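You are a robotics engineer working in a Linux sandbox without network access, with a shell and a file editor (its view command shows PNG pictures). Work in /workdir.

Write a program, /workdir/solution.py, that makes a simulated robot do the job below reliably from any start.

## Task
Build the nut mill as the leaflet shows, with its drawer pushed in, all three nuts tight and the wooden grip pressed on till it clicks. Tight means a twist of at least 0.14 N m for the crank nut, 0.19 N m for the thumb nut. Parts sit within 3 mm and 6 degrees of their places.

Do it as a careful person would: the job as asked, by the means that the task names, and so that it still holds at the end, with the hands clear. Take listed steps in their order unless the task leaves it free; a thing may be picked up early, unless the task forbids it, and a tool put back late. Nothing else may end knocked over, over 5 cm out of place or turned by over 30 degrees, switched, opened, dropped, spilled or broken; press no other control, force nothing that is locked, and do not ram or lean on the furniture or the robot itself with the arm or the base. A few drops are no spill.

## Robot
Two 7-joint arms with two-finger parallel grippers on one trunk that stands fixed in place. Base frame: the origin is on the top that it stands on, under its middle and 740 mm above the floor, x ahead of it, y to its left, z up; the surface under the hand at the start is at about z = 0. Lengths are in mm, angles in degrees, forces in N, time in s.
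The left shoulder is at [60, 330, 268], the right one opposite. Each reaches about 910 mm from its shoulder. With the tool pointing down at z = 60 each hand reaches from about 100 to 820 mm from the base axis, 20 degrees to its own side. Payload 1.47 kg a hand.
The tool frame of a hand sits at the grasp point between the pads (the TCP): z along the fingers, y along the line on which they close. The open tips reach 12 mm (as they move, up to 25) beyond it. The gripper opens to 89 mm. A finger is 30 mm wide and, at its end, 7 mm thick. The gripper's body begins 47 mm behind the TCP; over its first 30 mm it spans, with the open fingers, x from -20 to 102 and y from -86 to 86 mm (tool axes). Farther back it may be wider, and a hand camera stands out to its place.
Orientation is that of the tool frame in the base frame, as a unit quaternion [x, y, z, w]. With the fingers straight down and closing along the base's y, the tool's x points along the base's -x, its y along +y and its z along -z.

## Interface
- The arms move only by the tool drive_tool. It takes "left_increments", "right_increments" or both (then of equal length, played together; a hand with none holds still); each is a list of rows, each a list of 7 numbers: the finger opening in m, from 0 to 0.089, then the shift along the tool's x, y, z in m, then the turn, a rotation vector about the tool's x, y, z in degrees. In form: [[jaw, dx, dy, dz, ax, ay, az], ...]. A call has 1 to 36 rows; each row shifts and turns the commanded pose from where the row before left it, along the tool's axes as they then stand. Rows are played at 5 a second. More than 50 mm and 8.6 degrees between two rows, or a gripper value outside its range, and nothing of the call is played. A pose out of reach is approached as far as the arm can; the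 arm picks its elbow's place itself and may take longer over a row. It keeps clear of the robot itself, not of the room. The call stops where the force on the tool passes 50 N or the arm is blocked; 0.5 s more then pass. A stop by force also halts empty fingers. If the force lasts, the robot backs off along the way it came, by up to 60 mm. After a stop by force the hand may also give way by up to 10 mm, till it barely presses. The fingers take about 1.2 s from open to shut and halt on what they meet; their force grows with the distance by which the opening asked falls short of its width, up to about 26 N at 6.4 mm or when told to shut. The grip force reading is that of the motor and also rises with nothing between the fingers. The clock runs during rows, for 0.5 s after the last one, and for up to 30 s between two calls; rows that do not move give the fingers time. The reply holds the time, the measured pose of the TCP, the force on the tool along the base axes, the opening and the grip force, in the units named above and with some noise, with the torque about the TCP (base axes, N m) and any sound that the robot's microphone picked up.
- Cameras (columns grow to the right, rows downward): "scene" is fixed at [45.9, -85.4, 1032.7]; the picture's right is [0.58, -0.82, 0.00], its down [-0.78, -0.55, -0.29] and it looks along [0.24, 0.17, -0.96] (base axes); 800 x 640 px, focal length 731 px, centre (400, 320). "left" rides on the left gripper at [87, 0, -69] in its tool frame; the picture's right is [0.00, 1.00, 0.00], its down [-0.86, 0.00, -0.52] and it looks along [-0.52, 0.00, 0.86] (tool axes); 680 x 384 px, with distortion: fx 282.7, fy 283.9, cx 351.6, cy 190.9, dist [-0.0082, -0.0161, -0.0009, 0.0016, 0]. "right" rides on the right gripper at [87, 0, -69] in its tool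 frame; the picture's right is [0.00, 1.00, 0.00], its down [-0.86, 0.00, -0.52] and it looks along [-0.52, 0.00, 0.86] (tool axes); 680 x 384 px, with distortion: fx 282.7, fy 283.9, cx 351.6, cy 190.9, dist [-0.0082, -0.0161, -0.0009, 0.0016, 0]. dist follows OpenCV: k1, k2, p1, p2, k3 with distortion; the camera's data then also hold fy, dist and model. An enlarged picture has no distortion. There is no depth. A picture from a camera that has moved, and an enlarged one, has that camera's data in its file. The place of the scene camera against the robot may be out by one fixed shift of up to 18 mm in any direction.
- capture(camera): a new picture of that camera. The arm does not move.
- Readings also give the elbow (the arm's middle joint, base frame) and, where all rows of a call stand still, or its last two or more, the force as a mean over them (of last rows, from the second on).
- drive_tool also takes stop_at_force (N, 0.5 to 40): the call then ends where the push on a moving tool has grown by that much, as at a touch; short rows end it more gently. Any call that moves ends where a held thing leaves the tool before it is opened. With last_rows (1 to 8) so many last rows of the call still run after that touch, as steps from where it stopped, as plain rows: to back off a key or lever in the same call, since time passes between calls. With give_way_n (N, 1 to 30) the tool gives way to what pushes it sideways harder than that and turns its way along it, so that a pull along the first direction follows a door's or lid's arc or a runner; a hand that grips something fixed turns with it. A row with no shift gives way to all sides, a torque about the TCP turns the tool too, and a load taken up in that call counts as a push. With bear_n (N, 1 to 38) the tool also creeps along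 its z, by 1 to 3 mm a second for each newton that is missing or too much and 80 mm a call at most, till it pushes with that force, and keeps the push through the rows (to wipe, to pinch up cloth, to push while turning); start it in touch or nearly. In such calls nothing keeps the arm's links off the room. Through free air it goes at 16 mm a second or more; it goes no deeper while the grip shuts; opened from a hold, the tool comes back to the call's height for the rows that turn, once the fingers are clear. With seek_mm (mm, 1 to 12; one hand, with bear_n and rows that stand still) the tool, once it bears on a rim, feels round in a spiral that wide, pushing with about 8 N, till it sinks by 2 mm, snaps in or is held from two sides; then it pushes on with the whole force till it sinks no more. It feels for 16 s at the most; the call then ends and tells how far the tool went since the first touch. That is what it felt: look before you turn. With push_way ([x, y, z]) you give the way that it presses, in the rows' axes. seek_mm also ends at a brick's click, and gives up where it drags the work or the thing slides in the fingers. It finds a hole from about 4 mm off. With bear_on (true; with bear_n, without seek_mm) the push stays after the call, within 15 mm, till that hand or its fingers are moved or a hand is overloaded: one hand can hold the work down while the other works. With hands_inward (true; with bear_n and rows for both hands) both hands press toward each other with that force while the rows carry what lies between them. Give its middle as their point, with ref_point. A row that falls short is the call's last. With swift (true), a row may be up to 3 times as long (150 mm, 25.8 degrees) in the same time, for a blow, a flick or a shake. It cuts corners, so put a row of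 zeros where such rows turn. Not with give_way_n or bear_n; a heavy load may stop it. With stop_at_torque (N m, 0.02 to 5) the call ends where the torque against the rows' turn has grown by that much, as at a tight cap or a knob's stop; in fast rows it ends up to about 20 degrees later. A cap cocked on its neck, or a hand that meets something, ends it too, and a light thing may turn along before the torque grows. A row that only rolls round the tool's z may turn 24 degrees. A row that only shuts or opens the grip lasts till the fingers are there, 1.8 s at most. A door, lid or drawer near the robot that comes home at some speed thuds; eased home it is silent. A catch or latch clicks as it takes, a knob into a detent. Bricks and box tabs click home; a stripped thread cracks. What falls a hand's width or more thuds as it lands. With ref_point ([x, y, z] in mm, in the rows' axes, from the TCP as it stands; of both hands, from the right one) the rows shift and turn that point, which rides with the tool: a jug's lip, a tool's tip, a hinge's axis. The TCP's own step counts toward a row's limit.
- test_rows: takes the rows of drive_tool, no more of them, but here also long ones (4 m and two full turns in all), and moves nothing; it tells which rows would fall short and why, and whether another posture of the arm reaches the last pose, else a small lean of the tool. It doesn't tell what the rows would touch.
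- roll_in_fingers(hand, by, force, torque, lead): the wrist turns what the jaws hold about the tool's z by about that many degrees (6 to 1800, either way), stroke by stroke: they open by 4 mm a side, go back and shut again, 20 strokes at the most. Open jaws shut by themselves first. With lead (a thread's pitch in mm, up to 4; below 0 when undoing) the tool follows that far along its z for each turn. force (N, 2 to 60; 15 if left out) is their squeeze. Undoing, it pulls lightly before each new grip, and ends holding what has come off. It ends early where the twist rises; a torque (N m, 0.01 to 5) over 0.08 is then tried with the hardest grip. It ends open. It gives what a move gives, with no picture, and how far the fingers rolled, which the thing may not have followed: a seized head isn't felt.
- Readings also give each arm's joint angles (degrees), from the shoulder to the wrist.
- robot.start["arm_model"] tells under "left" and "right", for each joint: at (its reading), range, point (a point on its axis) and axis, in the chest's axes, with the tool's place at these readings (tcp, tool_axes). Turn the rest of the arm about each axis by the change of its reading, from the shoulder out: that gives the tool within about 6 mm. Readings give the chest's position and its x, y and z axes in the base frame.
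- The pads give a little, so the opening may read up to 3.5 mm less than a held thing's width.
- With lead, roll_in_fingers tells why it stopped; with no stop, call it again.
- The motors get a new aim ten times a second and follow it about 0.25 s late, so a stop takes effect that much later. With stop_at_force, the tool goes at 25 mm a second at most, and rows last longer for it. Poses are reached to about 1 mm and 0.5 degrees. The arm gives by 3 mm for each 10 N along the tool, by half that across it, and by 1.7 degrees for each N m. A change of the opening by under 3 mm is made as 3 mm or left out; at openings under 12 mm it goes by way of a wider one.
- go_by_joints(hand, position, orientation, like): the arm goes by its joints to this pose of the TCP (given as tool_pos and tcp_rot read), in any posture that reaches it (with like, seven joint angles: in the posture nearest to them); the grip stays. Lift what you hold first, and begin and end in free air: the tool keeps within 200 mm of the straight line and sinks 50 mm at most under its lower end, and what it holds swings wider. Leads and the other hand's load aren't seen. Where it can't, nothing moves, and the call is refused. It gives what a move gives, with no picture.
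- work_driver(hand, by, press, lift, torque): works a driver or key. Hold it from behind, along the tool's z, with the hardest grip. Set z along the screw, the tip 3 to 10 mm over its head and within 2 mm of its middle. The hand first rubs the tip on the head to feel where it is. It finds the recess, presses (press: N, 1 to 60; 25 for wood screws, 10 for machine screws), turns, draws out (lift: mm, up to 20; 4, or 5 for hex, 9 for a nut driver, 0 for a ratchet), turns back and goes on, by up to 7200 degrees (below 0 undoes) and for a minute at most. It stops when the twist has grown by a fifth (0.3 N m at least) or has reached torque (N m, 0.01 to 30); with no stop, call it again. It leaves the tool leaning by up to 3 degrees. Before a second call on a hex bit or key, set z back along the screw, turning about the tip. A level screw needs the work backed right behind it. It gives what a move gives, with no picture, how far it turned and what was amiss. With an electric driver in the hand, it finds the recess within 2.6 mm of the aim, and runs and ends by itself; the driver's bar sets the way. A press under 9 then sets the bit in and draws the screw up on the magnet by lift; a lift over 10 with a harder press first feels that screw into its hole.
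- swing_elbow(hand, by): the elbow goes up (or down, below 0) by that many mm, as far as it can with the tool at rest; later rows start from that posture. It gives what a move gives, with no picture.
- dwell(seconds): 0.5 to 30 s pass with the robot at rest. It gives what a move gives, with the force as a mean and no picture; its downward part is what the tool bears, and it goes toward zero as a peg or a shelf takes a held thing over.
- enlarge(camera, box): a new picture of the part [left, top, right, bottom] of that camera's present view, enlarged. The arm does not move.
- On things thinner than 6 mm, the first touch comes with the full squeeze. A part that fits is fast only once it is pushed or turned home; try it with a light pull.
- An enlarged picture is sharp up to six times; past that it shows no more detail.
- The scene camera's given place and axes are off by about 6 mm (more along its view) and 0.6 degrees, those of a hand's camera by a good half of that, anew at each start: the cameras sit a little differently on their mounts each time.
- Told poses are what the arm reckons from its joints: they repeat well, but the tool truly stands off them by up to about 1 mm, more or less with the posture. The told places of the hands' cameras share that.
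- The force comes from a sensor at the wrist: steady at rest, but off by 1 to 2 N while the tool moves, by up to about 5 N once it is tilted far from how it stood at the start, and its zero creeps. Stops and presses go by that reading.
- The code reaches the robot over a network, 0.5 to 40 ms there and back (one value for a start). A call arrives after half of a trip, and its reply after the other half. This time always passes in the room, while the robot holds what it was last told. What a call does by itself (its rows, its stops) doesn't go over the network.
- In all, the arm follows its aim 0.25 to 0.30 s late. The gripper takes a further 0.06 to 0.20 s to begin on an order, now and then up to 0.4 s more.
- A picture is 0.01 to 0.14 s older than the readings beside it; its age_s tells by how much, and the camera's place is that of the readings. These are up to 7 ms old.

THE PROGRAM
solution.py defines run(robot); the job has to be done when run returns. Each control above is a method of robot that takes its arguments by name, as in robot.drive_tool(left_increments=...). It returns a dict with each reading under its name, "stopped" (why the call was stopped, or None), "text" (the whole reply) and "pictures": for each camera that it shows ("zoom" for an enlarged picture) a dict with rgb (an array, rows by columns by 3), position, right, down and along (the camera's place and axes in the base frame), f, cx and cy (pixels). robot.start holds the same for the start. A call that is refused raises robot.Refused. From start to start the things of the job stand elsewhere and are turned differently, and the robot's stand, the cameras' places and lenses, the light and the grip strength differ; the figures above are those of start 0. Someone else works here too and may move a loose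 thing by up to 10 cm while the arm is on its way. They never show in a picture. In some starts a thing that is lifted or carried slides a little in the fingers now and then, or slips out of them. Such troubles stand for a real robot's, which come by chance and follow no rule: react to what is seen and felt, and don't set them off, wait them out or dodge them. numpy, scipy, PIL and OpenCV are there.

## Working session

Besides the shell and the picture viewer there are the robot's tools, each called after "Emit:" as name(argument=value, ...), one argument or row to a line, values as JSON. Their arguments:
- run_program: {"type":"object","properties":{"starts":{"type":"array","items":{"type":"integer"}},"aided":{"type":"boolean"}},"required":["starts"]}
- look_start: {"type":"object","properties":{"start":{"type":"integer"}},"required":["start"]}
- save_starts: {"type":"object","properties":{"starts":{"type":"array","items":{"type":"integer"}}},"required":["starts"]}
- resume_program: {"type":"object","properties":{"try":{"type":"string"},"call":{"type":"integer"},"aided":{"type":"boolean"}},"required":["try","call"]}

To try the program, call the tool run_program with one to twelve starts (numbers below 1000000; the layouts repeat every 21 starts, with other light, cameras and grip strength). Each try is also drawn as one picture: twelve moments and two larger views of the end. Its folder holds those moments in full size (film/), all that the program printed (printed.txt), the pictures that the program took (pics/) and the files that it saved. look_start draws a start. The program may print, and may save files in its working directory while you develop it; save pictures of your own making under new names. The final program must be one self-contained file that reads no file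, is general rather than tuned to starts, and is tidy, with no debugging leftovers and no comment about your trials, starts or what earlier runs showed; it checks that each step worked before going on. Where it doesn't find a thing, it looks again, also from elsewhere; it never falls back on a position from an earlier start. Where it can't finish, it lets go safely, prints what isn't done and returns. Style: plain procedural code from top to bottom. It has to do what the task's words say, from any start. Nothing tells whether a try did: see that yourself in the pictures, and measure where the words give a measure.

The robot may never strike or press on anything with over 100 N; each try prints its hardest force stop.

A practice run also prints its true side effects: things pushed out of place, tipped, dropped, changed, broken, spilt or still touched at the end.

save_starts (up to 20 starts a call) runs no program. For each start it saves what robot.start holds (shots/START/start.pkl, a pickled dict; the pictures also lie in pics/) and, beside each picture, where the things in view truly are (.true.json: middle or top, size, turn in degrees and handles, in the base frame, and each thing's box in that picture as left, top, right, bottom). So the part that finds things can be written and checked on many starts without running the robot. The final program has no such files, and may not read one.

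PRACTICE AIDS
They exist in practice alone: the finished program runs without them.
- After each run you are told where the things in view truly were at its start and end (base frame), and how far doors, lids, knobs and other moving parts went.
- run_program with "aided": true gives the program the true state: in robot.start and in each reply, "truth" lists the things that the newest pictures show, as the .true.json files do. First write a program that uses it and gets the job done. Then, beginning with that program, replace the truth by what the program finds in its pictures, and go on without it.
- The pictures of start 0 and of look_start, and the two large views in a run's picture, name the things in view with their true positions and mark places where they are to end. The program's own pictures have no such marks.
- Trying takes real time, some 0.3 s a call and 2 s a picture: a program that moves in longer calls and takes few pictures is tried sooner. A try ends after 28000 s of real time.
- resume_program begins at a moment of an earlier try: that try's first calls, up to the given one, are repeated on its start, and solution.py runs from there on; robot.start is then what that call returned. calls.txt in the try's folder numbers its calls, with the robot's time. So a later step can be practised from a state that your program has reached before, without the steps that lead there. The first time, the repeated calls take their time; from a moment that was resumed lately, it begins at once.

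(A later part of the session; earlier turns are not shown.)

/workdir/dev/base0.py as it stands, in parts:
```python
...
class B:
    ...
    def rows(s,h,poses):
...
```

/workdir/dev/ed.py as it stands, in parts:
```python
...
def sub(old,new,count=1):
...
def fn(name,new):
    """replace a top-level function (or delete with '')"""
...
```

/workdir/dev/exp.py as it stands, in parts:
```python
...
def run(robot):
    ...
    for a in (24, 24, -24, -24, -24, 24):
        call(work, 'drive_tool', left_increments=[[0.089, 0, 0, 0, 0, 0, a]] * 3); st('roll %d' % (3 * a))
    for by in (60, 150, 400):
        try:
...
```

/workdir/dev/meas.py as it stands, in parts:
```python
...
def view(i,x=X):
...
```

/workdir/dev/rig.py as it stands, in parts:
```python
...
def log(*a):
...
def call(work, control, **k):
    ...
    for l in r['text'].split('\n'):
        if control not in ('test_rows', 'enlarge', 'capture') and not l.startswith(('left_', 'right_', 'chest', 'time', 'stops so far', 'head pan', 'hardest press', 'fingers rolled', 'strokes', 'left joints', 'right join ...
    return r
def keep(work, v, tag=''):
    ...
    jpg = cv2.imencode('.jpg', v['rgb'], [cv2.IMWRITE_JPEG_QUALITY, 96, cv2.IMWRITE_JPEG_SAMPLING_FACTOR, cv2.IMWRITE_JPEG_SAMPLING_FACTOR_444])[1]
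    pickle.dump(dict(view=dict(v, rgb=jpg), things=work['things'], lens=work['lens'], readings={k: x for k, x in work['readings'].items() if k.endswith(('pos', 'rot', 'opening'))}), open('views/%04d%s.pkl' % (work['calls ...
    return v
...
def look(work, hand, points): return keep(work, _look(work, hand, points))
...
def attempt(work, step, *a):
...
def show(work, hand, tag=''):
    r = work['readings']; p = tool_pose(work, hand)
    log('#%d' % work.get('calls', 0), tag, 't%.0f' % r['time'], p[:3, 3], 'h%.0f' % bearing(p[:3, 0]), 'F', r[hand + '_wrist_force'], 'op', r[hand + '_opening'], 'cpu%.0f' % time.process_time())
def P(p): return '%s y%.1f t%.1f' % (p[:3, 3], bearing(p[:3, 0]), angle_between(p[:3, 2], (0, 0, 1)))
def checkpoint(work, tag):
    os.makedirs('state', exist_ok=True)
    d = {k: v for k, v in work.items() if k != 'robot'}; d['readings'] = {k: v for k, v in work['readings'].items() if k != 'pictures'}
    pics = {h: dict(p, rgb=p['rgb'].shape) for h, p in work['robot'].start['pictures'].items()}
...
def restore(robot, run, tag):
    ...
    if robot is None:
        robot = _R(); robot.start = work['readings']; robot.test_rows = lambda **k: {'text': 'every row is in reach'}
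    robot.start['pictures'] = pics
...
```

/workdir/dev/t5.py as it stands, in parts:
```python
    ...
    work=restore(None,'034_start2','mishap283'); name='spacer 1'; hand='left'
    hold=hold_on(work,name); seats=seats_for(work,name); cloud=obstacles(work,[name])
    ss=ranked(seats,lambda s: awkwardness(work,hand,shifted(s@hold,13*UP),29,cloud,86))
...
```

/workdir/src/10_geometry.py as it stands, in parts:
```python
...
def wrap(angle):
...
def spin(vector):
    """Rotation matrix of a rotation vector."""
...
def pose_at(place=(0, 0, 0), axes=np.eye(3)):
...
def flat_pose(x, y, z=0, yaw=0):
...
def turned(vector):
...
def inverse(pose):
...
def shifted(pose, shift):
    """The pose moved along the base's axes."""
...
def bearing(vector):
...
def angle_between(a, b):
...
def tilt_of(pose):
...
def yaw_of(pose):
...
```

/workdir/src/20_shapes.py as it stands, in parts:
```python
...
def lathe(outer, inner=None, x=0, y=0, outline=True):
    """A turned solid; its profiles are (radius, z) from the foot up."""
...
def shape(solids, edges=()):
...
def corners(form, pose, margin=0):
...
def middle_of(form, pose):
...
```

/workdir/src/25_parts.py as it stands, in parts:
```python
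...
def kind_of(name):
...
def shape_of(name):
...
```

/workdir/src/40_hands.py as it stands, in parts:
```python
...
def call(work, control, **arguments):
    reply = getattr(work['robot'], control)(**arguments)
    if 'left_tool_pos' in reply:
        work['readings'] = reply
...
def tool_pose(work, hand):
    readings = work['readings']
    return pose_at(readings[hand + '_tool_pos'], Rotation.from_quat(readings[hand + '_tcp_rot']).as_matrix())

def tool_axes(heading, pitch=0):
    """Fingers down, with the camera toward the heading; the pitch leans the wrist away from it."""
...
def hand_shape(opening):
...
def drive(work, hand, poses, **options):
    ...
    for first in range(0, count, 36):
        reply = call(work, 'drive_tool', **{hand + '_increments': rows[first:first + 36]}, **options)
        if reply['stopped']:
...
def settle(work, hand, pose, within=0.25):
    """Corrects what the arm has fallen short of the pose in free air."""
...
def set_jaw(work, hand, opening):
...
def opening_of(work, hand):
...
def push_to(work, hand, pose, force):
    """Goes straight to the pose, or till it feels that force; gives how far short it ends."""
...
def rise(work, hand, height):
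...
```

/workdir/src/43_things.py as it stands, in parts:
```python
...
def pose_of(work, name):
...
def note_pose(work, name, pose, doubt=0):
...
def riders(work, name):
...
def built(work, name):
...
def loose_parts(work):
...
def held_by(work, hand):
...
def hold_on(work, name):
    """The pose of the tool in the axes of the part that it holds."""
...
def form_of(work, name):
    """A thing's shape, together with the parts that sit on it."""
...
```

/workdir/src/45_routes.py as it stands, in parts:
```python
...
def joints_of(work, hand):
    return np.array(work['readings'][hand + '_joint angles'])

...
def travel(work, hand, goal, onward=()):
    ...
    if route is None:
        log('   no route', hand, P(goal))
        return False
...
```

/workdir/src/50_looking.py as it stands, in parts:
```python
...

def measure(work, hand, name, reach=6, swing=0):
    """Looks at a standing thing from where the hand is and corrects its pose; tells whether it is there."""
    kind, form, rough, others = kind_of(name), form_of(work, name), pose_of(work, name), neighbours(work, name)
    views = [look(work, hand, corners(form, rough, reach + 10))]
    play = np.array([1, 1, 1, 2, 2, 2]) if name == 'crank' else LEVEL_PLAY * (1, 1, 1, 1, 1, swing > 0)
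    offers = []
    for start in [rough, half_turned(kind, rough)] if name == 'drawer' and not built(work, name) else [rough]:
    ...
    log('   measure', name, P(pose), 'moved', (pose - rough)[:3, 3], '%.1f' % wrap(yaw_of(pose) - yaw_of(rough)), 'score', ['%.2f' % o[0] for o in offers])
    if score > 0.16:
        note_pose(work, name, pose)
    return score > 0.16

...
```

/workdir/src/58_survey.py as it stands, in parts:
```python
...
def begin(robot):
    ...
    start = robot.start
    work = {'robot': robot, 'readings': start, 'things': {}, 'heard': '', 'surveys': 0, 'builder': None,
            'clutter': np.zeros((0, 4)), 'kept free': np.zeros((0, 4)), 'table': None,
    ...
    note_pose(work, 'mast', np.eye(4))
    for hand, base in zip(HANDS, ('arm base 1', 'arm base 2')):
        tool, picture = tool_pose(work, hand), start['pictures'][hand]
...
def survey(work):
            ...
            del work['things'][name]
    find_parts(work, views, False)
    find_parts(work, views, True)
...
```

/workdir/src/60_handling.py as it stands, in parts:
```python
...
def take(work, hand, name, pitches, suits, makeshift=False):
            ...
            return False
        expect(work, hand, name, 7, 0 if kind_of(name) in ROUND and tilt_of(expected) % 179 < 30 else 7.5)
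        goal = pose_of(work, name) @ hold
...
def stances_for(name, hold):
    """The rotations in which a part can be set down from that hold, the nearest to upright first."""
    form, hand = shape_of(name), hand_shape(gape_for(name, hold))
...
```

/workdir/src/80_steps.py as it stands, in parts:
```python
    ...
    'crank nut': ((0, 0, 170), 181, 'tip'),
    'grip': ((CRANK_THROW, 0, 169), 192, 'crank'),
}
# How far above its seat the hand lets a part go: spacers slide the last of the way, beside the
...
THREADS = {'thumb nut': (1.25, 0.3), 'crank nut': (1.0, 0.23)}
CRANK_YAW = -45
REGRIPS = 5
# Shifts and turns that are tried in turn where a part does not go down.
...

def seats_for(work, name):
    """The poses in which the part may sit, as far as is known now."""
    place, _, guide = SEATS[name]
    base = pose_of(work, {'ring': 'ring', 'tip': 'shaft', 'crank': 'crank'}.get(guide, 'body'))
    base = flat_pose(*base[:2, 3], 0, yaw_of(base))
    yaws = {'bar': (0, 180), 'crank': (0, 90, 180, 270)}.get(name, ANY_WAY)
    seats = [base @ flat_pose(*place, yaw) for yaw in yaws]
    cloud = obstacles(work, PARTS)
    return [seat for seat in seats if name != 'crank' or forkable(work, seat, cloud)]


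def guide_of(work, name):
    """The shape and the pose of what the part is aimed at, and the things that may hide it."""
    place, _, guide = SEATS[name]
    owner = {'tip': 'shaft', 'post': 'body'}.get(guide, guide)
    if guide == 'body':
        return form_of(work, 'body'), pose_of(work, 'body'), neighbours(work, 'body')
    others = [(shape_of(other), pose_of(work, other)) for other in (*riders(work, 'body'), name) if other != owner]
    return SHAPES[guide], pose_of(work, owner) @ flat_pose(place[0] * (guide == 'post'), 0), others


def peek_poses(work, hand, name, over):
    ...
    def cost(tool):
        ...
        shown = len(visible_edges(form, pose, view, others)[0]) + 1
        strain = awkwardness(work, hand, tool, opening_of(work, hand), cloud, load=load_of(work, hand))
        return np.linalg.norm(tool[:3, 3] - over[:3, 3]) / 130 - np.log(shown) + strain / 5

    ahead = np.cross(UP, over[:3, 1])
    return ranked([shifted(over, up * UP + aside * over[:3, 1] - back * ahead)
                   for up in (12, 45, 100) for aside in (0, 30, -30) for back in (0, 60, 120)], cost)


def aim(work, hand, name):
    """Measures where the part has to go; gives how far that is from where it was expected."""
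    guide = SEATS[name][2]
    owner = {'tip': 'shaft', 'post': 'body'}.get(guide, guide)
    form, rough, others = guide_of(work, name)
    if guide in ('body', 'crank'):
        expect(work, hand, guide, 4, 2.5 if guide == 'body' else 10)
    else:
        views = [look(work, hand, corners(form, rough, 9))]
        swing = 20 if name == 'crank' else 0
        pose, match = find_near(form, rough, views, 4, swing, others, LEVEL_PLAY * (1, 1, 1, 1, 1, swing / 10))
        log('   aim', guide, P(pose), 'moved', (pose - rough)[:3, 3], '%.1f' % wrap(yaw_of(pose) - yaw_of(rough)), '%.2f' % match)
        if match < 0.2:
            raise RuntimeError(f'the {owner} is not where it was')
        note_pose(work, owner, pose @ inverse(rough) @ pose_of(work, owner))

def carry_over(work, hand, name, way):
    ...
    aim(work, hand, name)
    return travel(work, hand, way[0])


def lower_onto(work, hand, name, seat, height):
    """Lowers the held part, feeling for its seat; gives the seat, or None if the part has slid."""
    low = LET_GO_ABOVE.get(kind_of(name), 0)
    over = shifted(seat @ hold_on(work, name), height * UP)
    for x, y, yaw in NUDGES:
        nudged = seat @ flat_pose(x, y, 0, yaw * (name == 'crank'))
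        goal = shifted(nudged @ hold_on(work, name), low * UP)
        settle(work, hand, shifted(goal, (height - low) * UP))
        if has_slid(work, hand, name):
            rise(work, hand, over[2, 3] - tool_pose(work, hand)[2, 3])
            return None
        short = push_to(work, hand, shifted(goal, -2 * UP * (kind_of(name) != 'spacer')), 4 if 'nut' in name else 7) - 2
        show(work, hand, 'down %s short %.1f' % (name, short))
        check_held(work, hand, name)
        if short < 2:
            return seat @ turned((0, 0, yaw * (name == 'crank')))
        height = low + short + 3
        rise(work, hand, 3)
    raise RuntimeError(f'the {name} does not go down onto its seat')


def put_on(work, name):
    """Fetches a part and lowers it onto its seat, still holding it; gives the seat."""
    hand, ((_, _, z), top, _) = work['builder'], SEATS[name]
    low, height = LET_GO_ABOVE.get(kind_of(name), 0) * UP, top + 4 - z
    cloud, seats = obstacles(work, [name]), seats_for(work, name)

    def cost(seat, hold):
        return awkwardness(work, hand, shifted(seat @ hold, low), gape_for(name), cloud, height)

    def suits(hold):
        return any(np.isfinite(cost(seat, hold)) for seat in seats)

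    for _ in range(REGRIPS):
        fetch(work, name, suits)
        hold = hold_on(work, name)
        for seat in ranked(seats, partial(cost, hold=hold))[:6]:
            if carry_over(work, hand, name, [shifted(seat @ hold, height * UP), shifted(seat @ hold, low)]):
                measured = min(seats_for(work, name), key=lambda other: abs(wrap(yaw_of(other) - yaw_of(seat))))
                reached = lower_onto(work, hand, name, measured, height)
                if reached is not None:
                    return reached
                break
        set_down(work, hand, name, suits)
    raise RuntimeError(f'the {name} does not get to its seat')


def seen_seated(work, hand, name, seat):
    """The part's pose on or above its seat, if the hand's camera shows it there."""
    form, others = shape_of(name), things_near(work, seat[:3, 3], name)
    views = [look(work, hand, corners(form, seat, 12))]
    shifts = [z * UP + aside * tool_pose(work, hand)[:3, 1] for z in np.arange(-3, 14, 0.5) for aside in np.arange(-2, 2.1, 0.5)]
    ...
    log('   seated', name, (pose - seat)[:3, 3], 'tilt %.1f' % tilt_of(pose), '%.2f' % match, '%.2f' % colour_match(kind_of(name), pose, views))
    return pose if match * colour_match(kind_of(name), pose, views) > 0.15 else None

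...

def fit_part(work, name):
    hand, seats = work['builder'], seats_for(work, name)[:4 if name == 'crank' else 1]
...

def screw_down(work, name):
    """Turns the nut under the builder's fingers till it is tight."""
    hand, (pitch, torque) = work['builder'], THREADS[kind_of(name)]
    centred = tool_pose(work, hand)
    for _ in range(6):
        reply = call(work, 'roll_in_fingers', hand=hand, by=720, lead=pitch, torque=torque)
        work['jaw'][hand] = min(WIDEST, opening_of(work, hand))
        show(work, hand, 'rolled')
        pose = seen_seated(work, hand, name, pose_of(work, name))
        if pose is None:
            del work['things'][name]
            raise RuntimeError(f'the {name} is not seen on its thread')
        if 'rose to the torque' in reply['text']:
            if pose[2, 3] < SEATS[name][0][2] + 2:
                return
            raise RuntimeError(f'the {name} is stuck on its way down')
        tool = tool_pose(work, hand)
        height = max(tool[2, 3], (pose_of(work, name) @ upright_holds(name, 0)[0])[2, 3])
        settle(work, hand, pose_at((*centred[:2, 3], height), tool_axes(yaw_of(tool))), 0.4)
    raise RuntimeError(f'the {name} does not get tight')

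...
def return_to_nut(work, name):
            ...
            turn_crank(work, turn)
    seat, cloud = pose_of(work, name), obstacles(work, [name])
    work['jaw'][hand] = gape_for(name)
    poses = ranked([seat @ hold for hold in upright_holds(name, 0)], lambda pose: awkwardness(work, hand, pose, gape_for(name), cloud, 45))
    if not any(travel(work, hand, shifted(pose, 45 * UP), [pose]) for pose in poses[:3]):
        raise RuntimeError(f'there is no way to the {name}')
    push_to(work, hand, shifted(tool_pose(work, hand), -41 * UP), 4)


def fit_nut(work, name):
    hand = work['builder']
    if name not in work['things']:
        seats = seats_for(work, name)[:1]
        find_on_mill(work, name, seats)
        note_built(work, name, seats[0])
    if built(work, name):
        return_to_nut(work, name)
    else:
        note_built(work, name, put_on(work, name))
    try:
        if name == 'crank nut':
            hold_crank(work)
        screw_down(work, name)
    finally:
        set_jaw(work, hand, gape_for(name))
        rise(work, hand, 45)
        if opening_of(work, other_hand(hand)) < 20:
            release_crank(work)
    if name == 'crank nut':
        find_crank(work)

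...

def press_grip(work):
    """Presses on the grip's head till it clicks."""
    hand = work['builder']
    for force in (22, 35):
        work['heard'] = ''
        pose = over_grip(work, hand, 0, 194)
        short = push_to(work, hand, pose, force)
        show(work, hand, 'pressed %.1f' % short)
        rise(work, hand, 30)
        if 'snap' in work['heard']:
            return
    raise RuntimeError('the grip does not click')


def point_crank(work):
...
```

View /workdir/dev/m.png

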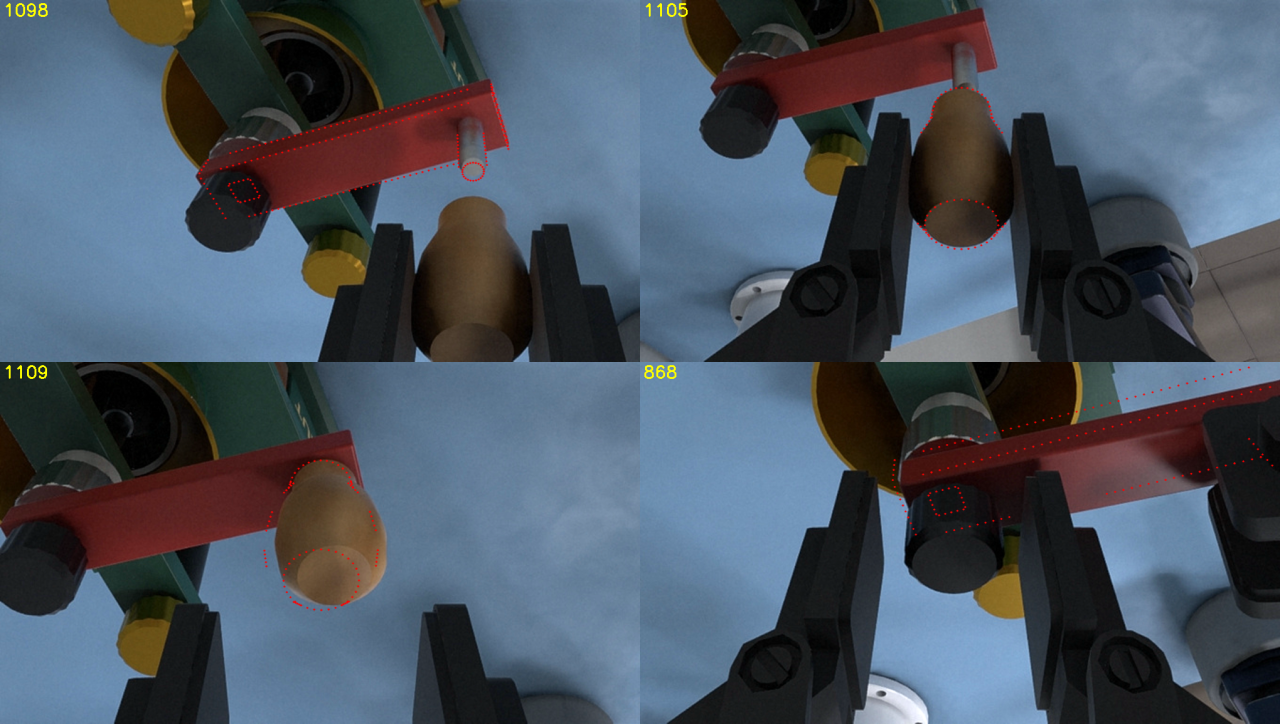

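```bash
cd /workdir && cat dev/ed.py && cat > /tmp/e1.py <<'EOF'
import sys; sys.path.insert(0,'/workdir/dev')
from ed import *
sub("'grip': ((CRANK_THROW, 0, 169), 192, 'crank'),\n}", """'grip': ((CRANK_THROW, 0, 169), 192, 'pin'),
}
# The things that those guides belong to.
OWNERS = {'body': 'body', 'ring': 'ring', 'post': 'body', 'tip': 'shaft', 'pin': 'crank'}""")
sub("CRANK_YAW = -45\n", "STROKE = 150\nCRANK_YAW = -45\n")
fn('seats_for', '''
def seats_for(work, name):
    """The poses in which the part may sit, as far as is known now."""
    place, _, guide = SEATS[name]
    base = pose_of(work, OWNERS[guide])
    base = flat_pose(*base[:2, 3], 0, yaw_of(base))
    yaws = {'bar': (0, 180), 'crank': (0, 90, 180, 270)}.get(name, ANY_WAY)
    seats = [base @ flat_pose(*place, yaw) for yaw in yaws]
    cloud = obstacles(work, PARTS)
    return [seat for seat in seats if name != 'crank' or forkable(work, seat, cloud)] or seats
''')
fn('guide_of', '''
def guide_of(work, name):
    """The shape and the pose of what the part is aimed at, and the things that may hide it."""
    place, _, guide = SEATS[name]
    if guide == 'body':
        return form_of(work, 'body'), pose_of(work, 'body'), neighbours(work, 'body')
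    others = [(shape_of(other), pose_of(work, other)) for other in (*riders(work, 'body'), name) if other != OWNERS[guide]]
    return SHAPES[guide], pose_of(work, OWNERS[guide]) @ flat_pose(place[0] * (guide == 'post'), 0), others
''')
sub("""        strain = awkwardness(work, hand, tool, opening_of(work, hand), cloud, load=load_of(work, hand))
        return np.linalg.norm(tool[:3, 3] - over[:3, 3]) / 130 - np.log(shown) + strain / 5
""", """        strain = awkwardness(work, hand, tool, opening_of(work, hand), cloud, load=load_of(work, hand))
        # The crank sags, so the height of its pin is in doubt.
        slant = angle_between(view['pose'][:3, 3] - middle_of(form, pose), UP) * (name == 'grip')
        return np.linalg.norm(tool[:3, 3] - over[:3, 3]) / 130 - np.log(shown) + strain / 5 + slant / 15
""")
sub("for up in (12, 45, 100) for aside", "for up in (6, 40, 95) for aside")
fn('aim', '''
def aim(work, hand, name):
    """Measures where the part has to go."""
    guide = SEATS[name][2]
    if guide == 'body':
        return expect(work, hand, guide, 4, 2.5)
    form, rough, others = guide_of(work, name)
    reach, swing = 8 if guide == 'pin' else 4, 20 * (name == 'crank')
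    views = [look(work, hand, corners(form, rough, reach + 5))]
    pose, match = find_near(form, rough, views, reach, swing, others, LEVEL_PLAY * (1, 1, 1, 1, 1, swing / 10))
    log('   aim', guide, P(pose), 'moved', (pose - rough)[:3, 3], '%.1f' % wrap(yaw_of(pose) - yaw_of(rough)), '%.2f' % match)
    if match < 0.2:
        raise RuntimeError(f'the {OWNERS[guide]} is not where it was')
    note_pose(work, OWNERS[guide], pose @ inverse(rough) @ pose_of(work, OWNERS[guide]))
''')
sub("    return travel(work, hand, way[0])\n", "    return travel(work, hand, way[0], way[1:])\n")
fn('lower_onto', '''
def lower_onto(work, hand, name, seat, height):
    """Lowers the held part, feeling for its seat; gives the seat, or None if the part has to be gripped anew."""
    low, cloud, clear = LET_GO_ABOVE.get(kind_of(name), 0), obstacles(work), seat[2, 3] + height
    for x, y, yaw in NUDGES if name == 'crank' else NUDGES[:5]:
        turn, slid = turned((0, 0, yaw * (name == 'crank'))), has_slid(work, hand, name)
        goal = seat @ pose_at((x, y, low)) @ turn @ hold_on(work, name)
        if slid and ('nut' in name or not fits(work, hand, goal, opening_of(work, hand) + 9, cloud)):
            break
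        settle(work, hand, shifted(goal, (height - low) * UP))
        short = push_to(work, hand, shifted(goal, -2 * UP * (kind_of(name) != 'spacer')), 4 if 'nut' in name or name == 'grip' else 7) - 2
        show(work, hand, 'down %s short %.1f' % (name, short))
        check_held(work, hand, name)
        if short < 2:
            return seat @ turn
        height = low + short + 3
        rise(work, hand, 3)
    rise(work, hand, clear - pose_of(work, name)[2, 3])
    return None


def stroke_from(pose):
    """The poses through which the tool turns in a stroke at a nut."""
    return [pose @ turned((0, 0, angle)) for angle in (0, STROKE / 2, STROKE)]
''')
fn('put_on', '''
def put_on(work, name):
    """Fetches a part and lowers it onto its seat, still holding it; gives the seat."""
    hand, ((_, _, z), top, _) = work['builder'], SEATS[name]
    low, height = LET_GO_ABOVE.get(kind_of(name), 0), top + 10 - z
    cloud, seats = obstacles(work, [name]), seats_for(work, name)

    def at_seat(seat, hold):
        return stroke_from(shifted(seat @ hold, low * UP))[:3 if 'nut' in name else 1]

    def cost(seat, hold):
        return max(awkwardness(work, hand, pose, gape_for(name, hold), cloud, height - low) for pose in at_seat(seat, hold))

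    def suits(hold):
        return any(np.isfinite(cost(seat, hold)) for seat in seats)

    for _ in range(REGRIPS):
        fetch(work, name, suits)
        work['tried'].add(name)
        hold = hold_on(work, name)
        for seat in ranked(seats, partial(cost, hold=hold))[:6]:
            if carry_over(work, hand, name, [shifted(seat @ hold, height * UP), *at_seat(seat, hold)]):
                measured = min(seats_for(work, name), key=lambda other: abs(wrap(yaw_of(other) - yaw_of(seat))))
                reached = lower_onto(work, hand, name, measured, height)
                if reached is not None:
                    return reached
                break
        set_down(work, hand, name, suits)
    raise RuntimeError(f'the {name} does not get to its seat')
''')
sub("    return pose if match * colour_match(kind_of(name), pose, views) > 0.15 else None", "    return pose if match * colour_match(kind_of(name), pose, views) > 0.2 else None")
fn('fit_part', '''
def lost_on_the_way(work, name):
    """Whether the part has been in the builder's hand and is now seen nowhere on the table."""
    return name in work['tried'] and name not in work['things']


def fit_part(work, name):
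    hand = work['builder']
    if name == 'grip':
        find_crank(work)
        note_pose(work, 'crank', flat_pose(*pose_of(work, 'crank')[:2, 3], 158, yaw_of(pose_of(work, 'crank'))))
    seats = seats_for(work, name)[:4 if name == 'crank' else 1]
    if not lost_on_the_way(work, name):
        seats = [put_on(work, name)]
        let_go(work, hand, name, seats[0])
    pose = find_on_mill(work, name, seats)
    if pose[2, 3] > seats[0][2, 3] + 2.5:
        note_pose(work, name, pose)
        raise RuntimeError(f'the {name} stands too high')
    note_built(work, name, pose if name == 'crank' else seats[0])
''')
fn('screw_down', '''
def screw_down(work, name):
    """Turns the nut under the builder's fingers till it is tight."""
    hand, (pitch, torque) = work['builder'], THREADS[kind_of(name)]
    start, lowest = tool_pose(work, hand), (pose_of(work, name) @ upright_holds(name, 0)[0])[2, 3]
    for _ in range(32):
        stopped = call(work, 'roll_in_fingers', hand=hand, by=STROKE, lead=pitch, torque=torque)['stopped']
        work['jaw'][hand] = opening_of(work, hand)
        show(work, hand, 'rolled %s' % joints_of(work, hand))
        if stopped:
            break
        start[2, 3] = max(tool_pose(work, hand)[2, 3], lowest)
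        settle(work, hand, start, 0.6)
    pose = seen_seated(work, hand, name, pose_of(work, name))
    if pose is None:
        del work['things'][name]
        raise RuntimeError(f'the {name} is not seen on its thread')
    if 'rose to the torque' not in (stopped or '') or pose[2, 3] > SEATS[name][0][2] + 2:
        raise RuntimeError(f'the {name} does not get down and tight')
''')
sub("""    seat, cloud = pose_of(work, name), obstacles(work, [name])
    work['jaw'][hand] = gape_for(name)
    poses = ranked([seat @ hold for hold in upright_holds(name, 0)], lambda pose: awkwardness(work, hand, pose, gape_for(name), cloud, 45))
    if not any(travel(work, hand, shifted(pose, 45 * UP), [pose]) for pose in poses[:3]):
        raise RuntimeError(f'there is no way to the {name}')
""", """    strokes, cloud = [stroke_from(pose_of(work, name) @ hold) for hold in upright_holds(name, 0)], obstacles(work, [name])
    work['jaw'][hand] = NUT_GAPE
    strokes = ranked(strokes, lambda stroke: max(awkwardness(work, hand, pose, NUT_GAPE, cloud, 45) for pose in stroke))
    if not any(travel(work, hand, shifted(stroke[0], 45 * UP), stroke) for stroke in strokes[:4]):
        raise RuntimeError(f'there is no way to the {name}')
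""")
sub("STROKE = 150\n", "STROKE = 150\nNUT_GAPE = 35\n")
fn('fit_nut', '''
def fit_nut(work, name):
    hand = work['builder']
    if lost_on_the_way(work, name):
        seats = seats_for(work, name)[:1]
        find_on_mill(work, name, seats)
        note_built(work, name, seats[0])
    if built(work, name):
        return_to_nut(work, name)
    else:
        note_built(work, name, put_on(work, name))
    try:
        if name == 'crank nut':
            hold_crank(work)
        screw_down(work, name)
    finally:
        set_jaw(work, hand, NUT_GAPE)
        rise(work, hand, 45)
        if opening_of(work, other_hand(hand)) < 20:
            release_crank(work)
''')
fn('press_grip', '''
def press_grip(work):
    """Presses on the grip's head till it clicks; the arm and the crank give a good way under that."""
    hand = work['builder']
    for force in (16, 24, 32):
        pose = over_grip(work, hand, 0, 194)
        work['heard'] = ''
        short = push_to(work, hand, shifted(pose, -force * UP), force)
        show(work, hand, 'pressed %.1f' % short)
        rise(work, hand, 40)
        if 'snap' in work['heard']:
            return
    raise RuntimeError('the grip does not click')
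''')
sub("'heard': '', 'surveys': 0,", "'heard': '', 'surveys': 0, 'tried': set(),")
EOF
python /tmp/e1.py && python dev/lint.py
```

```text
import re,glob
def sub(old,new,count=1):
    hits=[f for f in glob.glob('/workdir/src/*.py') if old in open(f).read()]
    assert len(hits)==1,(hits,old[:60])
    s=open(hits[0]).read(); assert count==0 or s.count(old)==count,(s.count(old),old[:60]); open(hits[0],'w').write(s.replace(old,new))
def fn(name,new):
    """replace a top-level function (or delete with '')"""
    hits=[f for f in glob.glob('/workdir/src/*.py') if re.search(r'^def %s\('%name,open(f).read(),re.M)]
    assert len(hits)==1,(hits,name)
    s=open(hits[0]).read(); m=re.search(r'^def %s\(.*?(?=^\S|\Z)'%name,s,re.M|re.S)
    m=re.compile(r'^def %s\([^\n]*\n(?:(?:[ \t][^\n]*)?\n)*'%name,re.M).search(s)
    new=new.strip('\n'); tail=s[m.end():]
    open(hits[0],'w').write(s[:m.start()]+(new+('\n\n\n' if tail else '\n') if new else '')+tail)
unused [] dups set() lines 2426
```

```bash
cd /workdir && cat > /tmp/e2.py <<'EOF'
import sys; sys.path.insert(0,'/workdir/dev')
from ed import *
sub("def measure(work, hand, name, reach=6, swing=0):", "def measure(work, hand, name, reach=6, swing=0, least=0.16):")
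sub("    views = [look(work, hand, corners(form, rough, reach + 10))]\n", "    views = [look(work, hand, corners(form, rough, reach + 10))]\n    swing *= kind not in ROUND or tilt_of(rough) % 179 > 30\n")
sub("    if score > 0.16:\n        note_pose(work, name, pose)\n    return score > 0.16", "    if score > least:\n        note_pose(work, name, pose)\n    return score > least")
sub("expect(work, hand, name, 7, 0 if kind_of(name) in ROUND and tilt_of(expected) % 179 < 30 else 7.5)", "expect(work, hand, name, 7, 7.5)")
fn('find_parts', '''
def missing_part(work, kind):
    return next((name for name in PARTS if kind_of(name) == kind and name not in work['things']), None)


def find_parts(work, views, fallen):
    """Adds the missing parts that the views show; gives the offers (score, pose, kind) that are too faint for that."""
    kinds = sorted({kind_of(name) for name in PARTS if name not in work['things']})
    images = [unexplained(work, view) for view in views] if kinds else []
    offers = [(*offer, kind) for kind in kinds for offer in offers_for(work, kind, SHAPES[kind], views, images, fallen)]
    for score, pose, kind in sorted(offers, key=lambda offer: -offer[0]):
        name = missing_part(work, kind)
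        if name and score > 0.22 and not overlaps(work, name, pose):
            note_pose(work, name, pose, 2)
            log('   found', name, P(pose), '%.2f' % score)
    return [offer for offer in offers if 0.06 < offer[0] <= 0.22]
''')
fn('survey', '''
def seen_from_near(work, name):
    """Whether a hand's camera, brought near, shows the part where it is thought to be."""
    box = corners(shape_of(name), pose_of(work, name))
    for hand in sorted(HANDS, key=lambda hand: np.linalg.norm(box[0] - work['shoulder'][hand])):
        out = bearing(box[0] - work['shoulder'][hand])
        park(work, other_hand(hand))
        for roll, ahead in ((0, -30), (100, -30), (-100, -30), (0, 100)):
            if go_to_see(work, hand, box, out + roll, (ahead, 0, 70)):
                return measure(work, hand, name, 8, 10, 0.33)
    return False


def check_offers(work, offers):
    """Looks closely at the best few faint offers for each part that is missing."""
    checked = []
    for _, pose, kind in sorted(offers, key=lambda offer: -offer[0]):
        name = missing_part(work, kind)
        if name and checked.count(name) < 3 and not overlaps(work, name, pose):
            checked.append(name)
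            note_pose(work, name, pose, 4)
            if not seen_from_near(work, name):
                del work['things'][name]


def survey(work):
    """Looks the whole table over and brings all that is known of it up to date."""
    views = tour(work)
    if not work['builder']:
        find_table(work, views)
    find_stand(work, 'body', views)
    find_stand(work, 'board', views)
    if not work['builder']:
        set_up(work, views)
    for name in loose_parts(work) + riders(work, 'board'):
        if not still_there(work, name, views):
            del work['things'][name]
    offers = find_parts(work, views, False) + find_parts(work, views, True)
    find_clutter(work, views)
    if any(missing_part(work, kind) for _, _, kind in offers):
        check_offers(work, offers)
        find_clutter(work, views)
''')
EOF
python /tmp/e2.py && python dev/lint.py; cat dev/t5.py; ls runs/035_start{2,16,15,10,3}/state
```

```text
unused [] dups set() lines 2457
exec(open('/workdir/dev/rig.py').read())
def why(work,hand,goal,like=None,n=8):
    start, load = tool_pose(work, hand), load_of(work, hand)
    cloud = np.vstack([obstacles(work), arm_cloud(work, other_hand(hand))])
    opening = max(opening_of(work, hand), work['jaw'][hand])
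    first, (last, strain) = joints_of(work, hand), best_posture(work, hand, goal, like)
    print('from',P(start),first,'\nto',P(goal),last,strain)
    if last is None: return
    ends = [(pose[:3, 3], min(hand_room(work, pose, opening, cloud, load), forearm_room(work, hand, balls, cloud))) for pose, balls in zip(*arm_at(work, hand, [first, last]))]
    print(ends)
    for way in islice(detours(work,hand,start,goal),n):
        stops = [best_posture(work, hand, pose, near) for poses, near in zip(way, (first, None, last)) for pose in poses]
        if not all(np.isfinite(s) for _, s in stops): print(' stops',[(p[:3,3],s) for p,(_,s) in zip([p for w in way for p in w],stops)]); continue
        route = [first, *(joints for joints, _ in stops), last]
        poses, balls = arm_at(work, hand, steps_through(route, LEVERS / 22))
        r=[(hand_room(work,p,opening,cloud,load),forearm_room(work,hand,b,cloud),min(12,min(max(gap, -3) - 1 + 0.1 * np.linalg.norm(p[:3, 3] - place) for place, gap in ends))) for p,b in zip(poses,balls)]
        r=np.array(r); i=np.argmin(r[:,:2].min(1)-r[:,2]); print(' ',[p[2,3].round() for w in way for p in w],i,len(r),r[i],P(poses[i]))
if __name__=='__main__':
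    work=restore(None,'034_start2','mishap283'); name='spacer 1'; hand='left'
    hold=hold_on(work,name); seats=seats_for(work,name); cloud=obstacles(work,[name])
    ss=ranked(seats,lambda s: awkwardness(work,hand,shifted(s@hold,13*UP),29,cloud,86))
    way=[shifted(ss[0]@hold,86*UP),shifted(ss[0]@hold,13*UP)]
    for p in peek_poses(work,hand,name,way[0])[:2]:
        why(work,hand,p,best_posture(work,hand,way[-1])[0]); t=time.time(); r=find_route(work,hand,p,None); print(r and len(r),time.time()-t)
    work=restore(None,'034_start3','mishap88'); print(work['table'],P(pose_of(work,'body')))
    out = bearing(pose_of(work, 'body')[:3, 3] - work['shoulder'][hand])
    points=corners(shape_of('body'), pose_of(work, 'body'), 8)
    for roll, place in zip((-140, -70, 0, 70, 140), ((-40, 0, 50), (0, 40, 110), (-60, -30, 50), (0, -40, 110), (20, 0, 50))):
        heading=out+roll
        top, cloud = np.append(points[:, :2].mean(0), points[:, 2].max()), obstacles(work)
        for pose in [pose_at(top + spin((0, 0, heading)) @ place + higher * UP, tool_axes(heading)) for higher in (0, 60, 120)]:
            a=awkwardness(work,hand,pose,89,cloud); print(roll,a)
            if a<5:
                why(work,hand,pose,n=3); t=time.time(); r=find_route(work,hand,pose,None); print(r and len(r),time.time()-t); break
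runs/035_start10/state:
mishap287.pkl
mishap288.pkl
mishap604.pkl
mishap607.pkl
mishap608.pkl
mishap609.pkl
mishap610.pkl
mishap611.pkl
step1.pkl
step2.pkl
step3.pkl
step4.pkl
step5.pkl
step6.pkl
step7.pkl

runs/035_start15/state:
mishap145.pkl
mishap263.pkl
mishap374.pkl
mishap481.pkl
mishap598.pkl

runs/035_start16/state:
mishap668.pkl
mishap750.pkl
mishap828.pkl
mishap904.pkl
mishap984.pkl
step1.pkl
step10.pkl
step11.pkl
step2.pkl
step3.pkl
step4.pkl
step5.pkl
step6.pkl
step7.pkl
step8.pkl
step9.pkl

runs/035_start2/state:
mishap1053.pkl
mishap112.pkl
mishap113.pkl
mishap1150.pkl
mishap769.pkl
mishap861.pkl
mishap957.pkl
step1.pkl
step10.pkl
step2.pkl
step3.pkl
step4.pkl
step5.pkl
step6.pkl
step7.pkl
step8.pkl
step9.pkl

runs/035_start3/state:
mishap518.pkl
mishap520.pkl
mishap705.pkl
mishap706.pkl
mishap707.pkl
mishap708.pkl
mishap709.pkl
mishap710.pkl
step1.pkl
step2.pkl
step3.pkl
step4.pkl
step5.pkl
step6.pkl
step7.pkl
```

```bash
cd /workdir
cat > dev/dry.py <<'EOF'
"""dry.py run tag [seed] : runs the planning with a fake robot and perfect sight"""
exec(open('/workdir/dev/rig.py').read())
OUT=[]
def log(*a): OUT.append(' '.join(map(str,a)))
def checkpoint(work,tag):
    if tag.startswith('mishap'):
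        d = {k: v for k, v in work.items() if k != 'robot'}
        pics = {h: dict(p, rgb=p['rgb'].shape) for h, p in work['robot'].start['pictures'].items()}
        os.makedirs('/workdir/runs/dry/state',exist_ok=True); pickle.dump((d,pics),open('/workdir/runs/dry/state/%s.pkl'%TAG,'wb'))
class Fake:
    class Refused(Exception): pass
    def __init__(s,work):
        s.w=work; s.start=work['robot'].start; s.j={h:joints_of(work,h) for h in HANDS}; s.o={h:opening_of(work,h) for h in HANDS}; s.t=0; s.n=0
    def reply(s,text='',stopped=None):
        r=dict(text=text,stopped=stopped,time=s.t)
        for h in HANDS:
            p=arm_at(s.w,h,[s.j[h]])[0][0]
            r.update({h+'_tool_pos':p[:3,3],h+'_tcp_rot':Rotation.from_matrix(p[:3,:3]).as_quat(),h+'_opening':s.o[h],h+'_joint angles':s.j[h],h+'_wrist_force':0})
        return r
    def play(s,h,rows):
        p=arm_at(s.w,h,[s.j[h]])[0][0]; ps=[]
        for r in rows: p=p@pose_at(np.array(r[1:4])*1000,spin(r[4:])); ps.append(p)
        js=followed(s.w,h,s.j[h],ps+ps[-1:]); lo,hi=s.w['ranges'][h].T
        return js,((js>=lo-1)&(js<=hi+1)).all() and np.abs(arm_at(s.w,h,js[-1:])[0][0]-p).max()<1
    def drive_tool(s,**k):
        h='left' if 'left_increments' in k else 'right'; rows=k[h+'_increments']; js,ok=s.play(h,rows)
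        for r in rows: assert np.linalg.norm(r[1:4])<=.05 and np.linalg.norm(r[4:])<=8.6 and 0<=r[0]<=.089
        if not ok: log('!! limit',h,js[0],js[-1])
        s.j[h]=js[-1]; s.t+=.5+.2*len(rows); n=held_by(s.w,h); jaw=rows[-1][0]*1000
        s.o[h]=max(jaw,min(gape_for(n,hold_on(s.w,n))-9,85)) if n else jaw
        return s.reply('heard: snap' if k.get('stop_at_force',0)==16 else '')
    def test_rows(s,**k):
        h='left' if 'left_increments' in k else 'right'
        return dict(text='every row is in reach' if s.play(h,k[h+'_increments'])[1] else 'short')
    def go_by_joints(s,hand,position,like,orientation):
        s.t+=.5+np.abs(np.array(like)-s.j[hand]).max()/45; s.j[hand]=np.array(like); return s.reply()
    def roll_in_fingers(s,hand,by,lead,torque):
        s.drive_tool(**{hand+'_increments':[[.038,0,0,lead/2400/20,0,0,by/20]]*20}); s.n+=1
        g=wall_gaps(s.w,hand,s.j[hand],[])[0]
        if g<8: log('!! roll near wall',g)
        return s.reply(stopped='rose to the torque' if s.n%2==0 else None)
def measure(work,hand,name,*a): note_pose(work,name,pose_of(work,name)); return True
def note_held(*a): pass
def has_slid(*a): return False
def aim(*a): pass
def seen_seated(work,hand,name,seat): return seat
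def survey(work): pass
def look(*a): return None
_turn=turn_crank; TURN=[0]
def turn_crank(work,turn): TURN[0]=turn; log('turn',turn); _turn(work,turn)
def find_crank(work):
    hand=work['builder']; hub = pose_of(work, 'crank')[:3, 3]
    out, circle = bearing(hub - work['shoulder'][hand]), hub + rim(95, 20)[:, :3]
    if not any(go_to_see(work, hand, circle, out + roll, (-50, 0, 80)) for roll in (0, 100, -100)): raise RuntimeError('cannot see crank')
    turn=flat_pose(*hub,TURN[0])@inverse(flat_pose(*hub,0)); TURN[0]=0
    for n in ('crank','grip'):
        if built(work,n): note_pose(work,n,turn@pose_of(work,n))
if __name__=='__main__':
    RUN,CK=sys.argv[1:3]; TAG=RUN
    work=restore(None,RUN,CK); work.setdefault('tried',set())
    for b in ('arm base 1','arm base 2'): work['things'][b]['doubt']=9
    work['robot']=Fake(work); work['readings']=work['robot'].reply()
    done=next(i for i,n in enumerate([*PARTS,None]) if n is None or not built(work,n))
    miss=[n for n in PARTS if n not in work['things']]
    attempt(work,make_safe); tries=0; slow=[]
    while done<len(STEPS) and tries<2:
        t=time.process_time(); ok=attempt(work,STEPS[done][1]); t=time.process_time()-t
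        if t>15: slow.append('%s %.0f'%(STEPS[done][0][12:],t))
        if ok: done+=1; tries=0
        else: tries+=1; attempt(work,make_safe)
    for h in HANDS: attempt(work,park,h)
    os.makedirs('/workdir/dev/dry',exist_ok=True); open('/workdir/dev/dry/%s.txt'%RUN,'w').write('\n'.join(OUT)+'\n')
    print(RUN,'OK' if done==len(STEPS) else 'FAILED '+STEPS[done][0],'missing',miss,'sim %.0f cpu %.0f'%(work['robot'].t,time.process_time()),'moved',[l.split()[3] for l in OUT if 'set down' in l and l[0]=='#'],'drags',sum('dragged' in l for l in OUT),'noroute',sum('no route' in l for l in OUT),'slow',slow,[l[:90] for l in OUT if l.startswith(('!!','   WALL'))][:3])
EOF
(python dev/dry.py 035_start2 mishap769; python dev/dry.py 035_start16 mishap668;  python dev/dry.py 035_start0 step1) > /tmp/a.txt 2>&1 &
(python dev/dry.py 035_start15 mishap145; python dev/dry.py 035_start10 step7; python dev/dry.py 035_start3 step1) > /tmp/b.txt 2>&1; wait; cat /tmp/a.txt /tmp/b.txt
```

```text
035_start2 OK missing [] sim 156 cpu 17 moved ['collar', 'crank'] drags 0 noroute 0 slow [] []
035_start16 OK missing [] sim 145 cpu 10 moved ['crank'] drags 0 noroute 0 slow [] []
At 279 s: the crank cannot be held.
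At 293 s: the crank cannot be held.
035_start0 FAILED fitting the crank nut missing [] sim 300 cpu 39 moved [] drags 0 noroute 5 slow [] []
035_start15 OK missing [] sim 426 cpu 26 moved ['drawer', 'grip'] drags 1 noroute 0 slow [] []
035_start10 OK missing [] sim 246 cpu 18 moved ['thumb', 'thumb'] drags 0 noroute 0 slow [] []
035_start3 OK missing [] sim 355 cpu 21 moved [] drags 0 noroute 1 slow [] []
```

```bash
cd /workdir && tail -22 dev/dry/035_start0.txt | cut -c1-200; cat > dev/t5.py <<'EOF'
exec(open('/workdir/dev/rig.py').read())
def why(work,hand,goal,onward=(),n=8):
    start, load, first = tool_pose(work, hand), load_of(work, hand), joints_of(work, hand)
    cloud = np.vstack([obstacles(work), arm_cloud(work, other_hand(hand))])
    opening = max(opening_of(work, hand), work['jaw'][hand])
    postures = good_postures(work, hand, goal, best_posture(work, hand, onward[0])[0] if len(onward) else None)
    last = next((joints for joints, _ in postures[:8] if wall_gaps(work, hand, joints, onward).min() > 8), None)
    print('from',P(start),first,'\nto',P(goal),last,len(postures))
    if last is None: return
    ends = [(pose[:3, 3], min(hand_room(work, pose, opening, cloud, load), forearm_room(work, hand, balls, cloud))) for pose, balls in zip(*arm_at(work, hand, [first, last]))]
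    print(ends)
    for way in islice(detours(work,hand,start,goal),n):
        stops = [best_posture(work, hand, pose, near) for poses, near in zip(way, (first, None, last)) for pose in poses]
        if not all(np.isfinite(s) for _, s in stops): print(' stops',[(p[:3,3],s) for p,(_,s) in zip([p for w in way for p in w],stops)]); continue
        route = [first, *(joints for joints, _ in stops), last]
        poses, balls = arm_at(work, hand, steps_through(route, LEVERS / 22))
        r=[(hand_room(work,p,opening,cloud,load),forearm_room(work,hand,b,cloud),min(12,min(gap - 1 + np.linalg.norm((p[:3, 3] - place)*(.1,.1,.02)) for place, gap in ends))) for p,b in zip(poses,balls)]
        r=np.array(r); i=np.argmin(r[:,:2].min(1)-r[:,2]); print(' ',[p[2,3].round() for w in way for p in w],i,len(r),r[i],P(poses[i]))
EOF
cat > /tmp/t.py <<'EOF'
exec(open('/workdir/dev/t5.py').read())
work=restore(None,'dry','035_start0')
print(P(tool_pose(work,'left')),P(pose_of(work,'crank')))
EOF
python /tmp/t.py
```

```text
   peek [-0. 30. -6.]
#367 down collar short -2.0 t235 [353.7  50.1 169.7] h-41 F 0 op 27.594997376449328 cpu16
STEP crank 369 MB 97
#379 gripped crank t250 [ 167.  -158.6   27.7] h-85 F 0 op 20.000000000000025 cpu17
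   peek [ 0. 30. -6.]
#389 down crank short -2.0 t262 [325.8  48.4 184.3] h4 F 0 op 20.000000000000025 cpu18
STEP crank nut 391 MB 97
#397 gripped crank nut t271 [365.  175.   28.8] h60 F 0 op 21.460164098640874 cpu19
   peek [ 0. 30. -6.]
#404 down crank nut short -2.0 t276 [353.7  50.1 203.8] h34 F 0 op 21.460164098640874 cpu20
   no route right [241.3   4.1 199.2] y48.5 t100.0
   no route right [231.9  15.  199.2] y33.5 t100.0
MISHAP the crank cannot be held
STEP make_safe 406 MB 97
STEP crank nut 407 MB 97
   no route right [241.3   4.1 199.2] y48.5 t100.0
   no route right [231.9  15.  199.2] y33.5 t100.0
MISHAP the crank cannot be held
STEP make_safe 414 MB 97
STEP park 415 MB 97
   no route left [320. 560. 300.] y40.0 t180.0
STEP park 417 MB 97
[353.7  50.1 247.8] y33.5 t180.0 [353.7  50.1 159.5] y-176.5 t0.0
```

```bash
cd /workdir && cat > /tmp/t.py <<'EOF'
exec(open('/workdir/dev/t5.py').read())
work=restore(None,'dry','035_start0')
work['jaw']['right']=26
cloud=obstacles(work,['crank'])
for p in fork_poses(work,pose_of(work,'crank')):
    print(fork_cost(work,p,cloud)); why(work,'right',p@pose_at((0,0,-50)),[p],6)
hand=shape([lathe([(75,30),(75,63)]),lathe([(110,63),(110,135)])]); 
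ring=np.vstack([rim(109,z)[:,:3] for z in (261,280,305)]+[rim(96,z)[:,:3] for z in (290,336)]+[rim(70,z)[:,:3] for z in (230,250)])
ring=np.c_[ring,np.zeros(len(ring))]
for a in (0,15,30,45):
    p=pose_at((76,0,189.5),tool_axes(180+a,80))@pose_at((0,0,-6)); print(a,room_round(hand_shape(26),p,ring))
EOF
python /tmp/t.py
```

```text
inf
from [ 320.5 -559.8  300.1] y-39.8 t179.8 [-41.5 -25.5   0.1 129.5   0.   76.2  -1.6] 
to [225.6  27.9 199.2] y18.5 t100.0 None 0
7.4610760663313425
from [ 320.5 -559.8  300.1] y-39.8 t179.8 [-41.5 -25.5   0.1 129.5   0.   76.2  -1.6] 
to [231.9  15.  199.2] y33.5 t100.0 [169.9  46.3 -58.5 168.1  69.5 -45.4  25.7] 4
[(array([ 320.5, -559.8,  300.1]), np.float64(25.0)), (array([231.9,  15. , 199.2]), np.float64(25.0))]
  [] 97 153 [-134.2   25.    12. ] [352.6 -83.8  -4.2] y-1.5 t162.9
  [np.float64(300.0)] 181 225 [-198.9   21.5   12. ] [68.7 14.6 -5.5] y27.2 t157.4
  [np.float64(340.0), np.float64(340.0)] 73 229 [-4.9 25.  12. ] [346.4 -60.5 392.3] y15.2 t104.0
  [np.float64(250.0)] 78 261 [-278.5   25.    12. ] [-269.6 -271.9  -25.5] y137.0 t168.3
  [np.float64(290.0)] 198 239 [-84.   20.3  12. ] [95.3 39.2 19.8] y19.9 t148.1
  [np.float64(330.0), np.float64(330.0)] 181 223 [-182.6   19.3   12. ] [69.  14.3 -4.3] y30.2 t158.2
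1.875606332817392
from [ 320.5 -559.8  300.1] y-39.8 t179.8 [-41.5 -25.5   0.1 129.5   0.   76.2  -1.6] 
to [241.3   4.1 199.2] y48.5 t100.0 [105.1  23.9 -22.9 175.4  32.4 -89.6  17.3] 5
[(array([ 320.5, -559.8,  300.1]), np.float64(25.0)), (array([241.3,   4.1, 199.2]), np.float64(24.85873167484433))]
  [] 107 119 [-3.7 25.  12. ] [313.   -7.4 165. ] y25.7 t110.2
  [np.float64(300.0)] 69 128 [-10.2  25.   12. ] [418.8 -38.  265.9] y13.9 t122.5
  [np.float64(340.0), np.float64(340.0)] 69 141 [-16.3  25.   12. ] [434.3 -34.6 336.5] y14.0 t120.3
  [np.float64(250.0)] 70 143 [-2.9 25.  12. ] [383.4 -24.  201.4] y25.3 t118.2
  [np.float64(290.0)] 65 126 [-9.7 25.  12. ] [432.  -52.6 248.9] y12.6 t125.3
  [np.float64(330.0), np.float64(330.0)] 74 137 [-16.3  25.   12. ] [396.3 -11.9 315.8] y17.1 t117.7
0 16.44498638523347
15 14.041796119101178
30 8.614871183666192
45 1.6530183576281843
```

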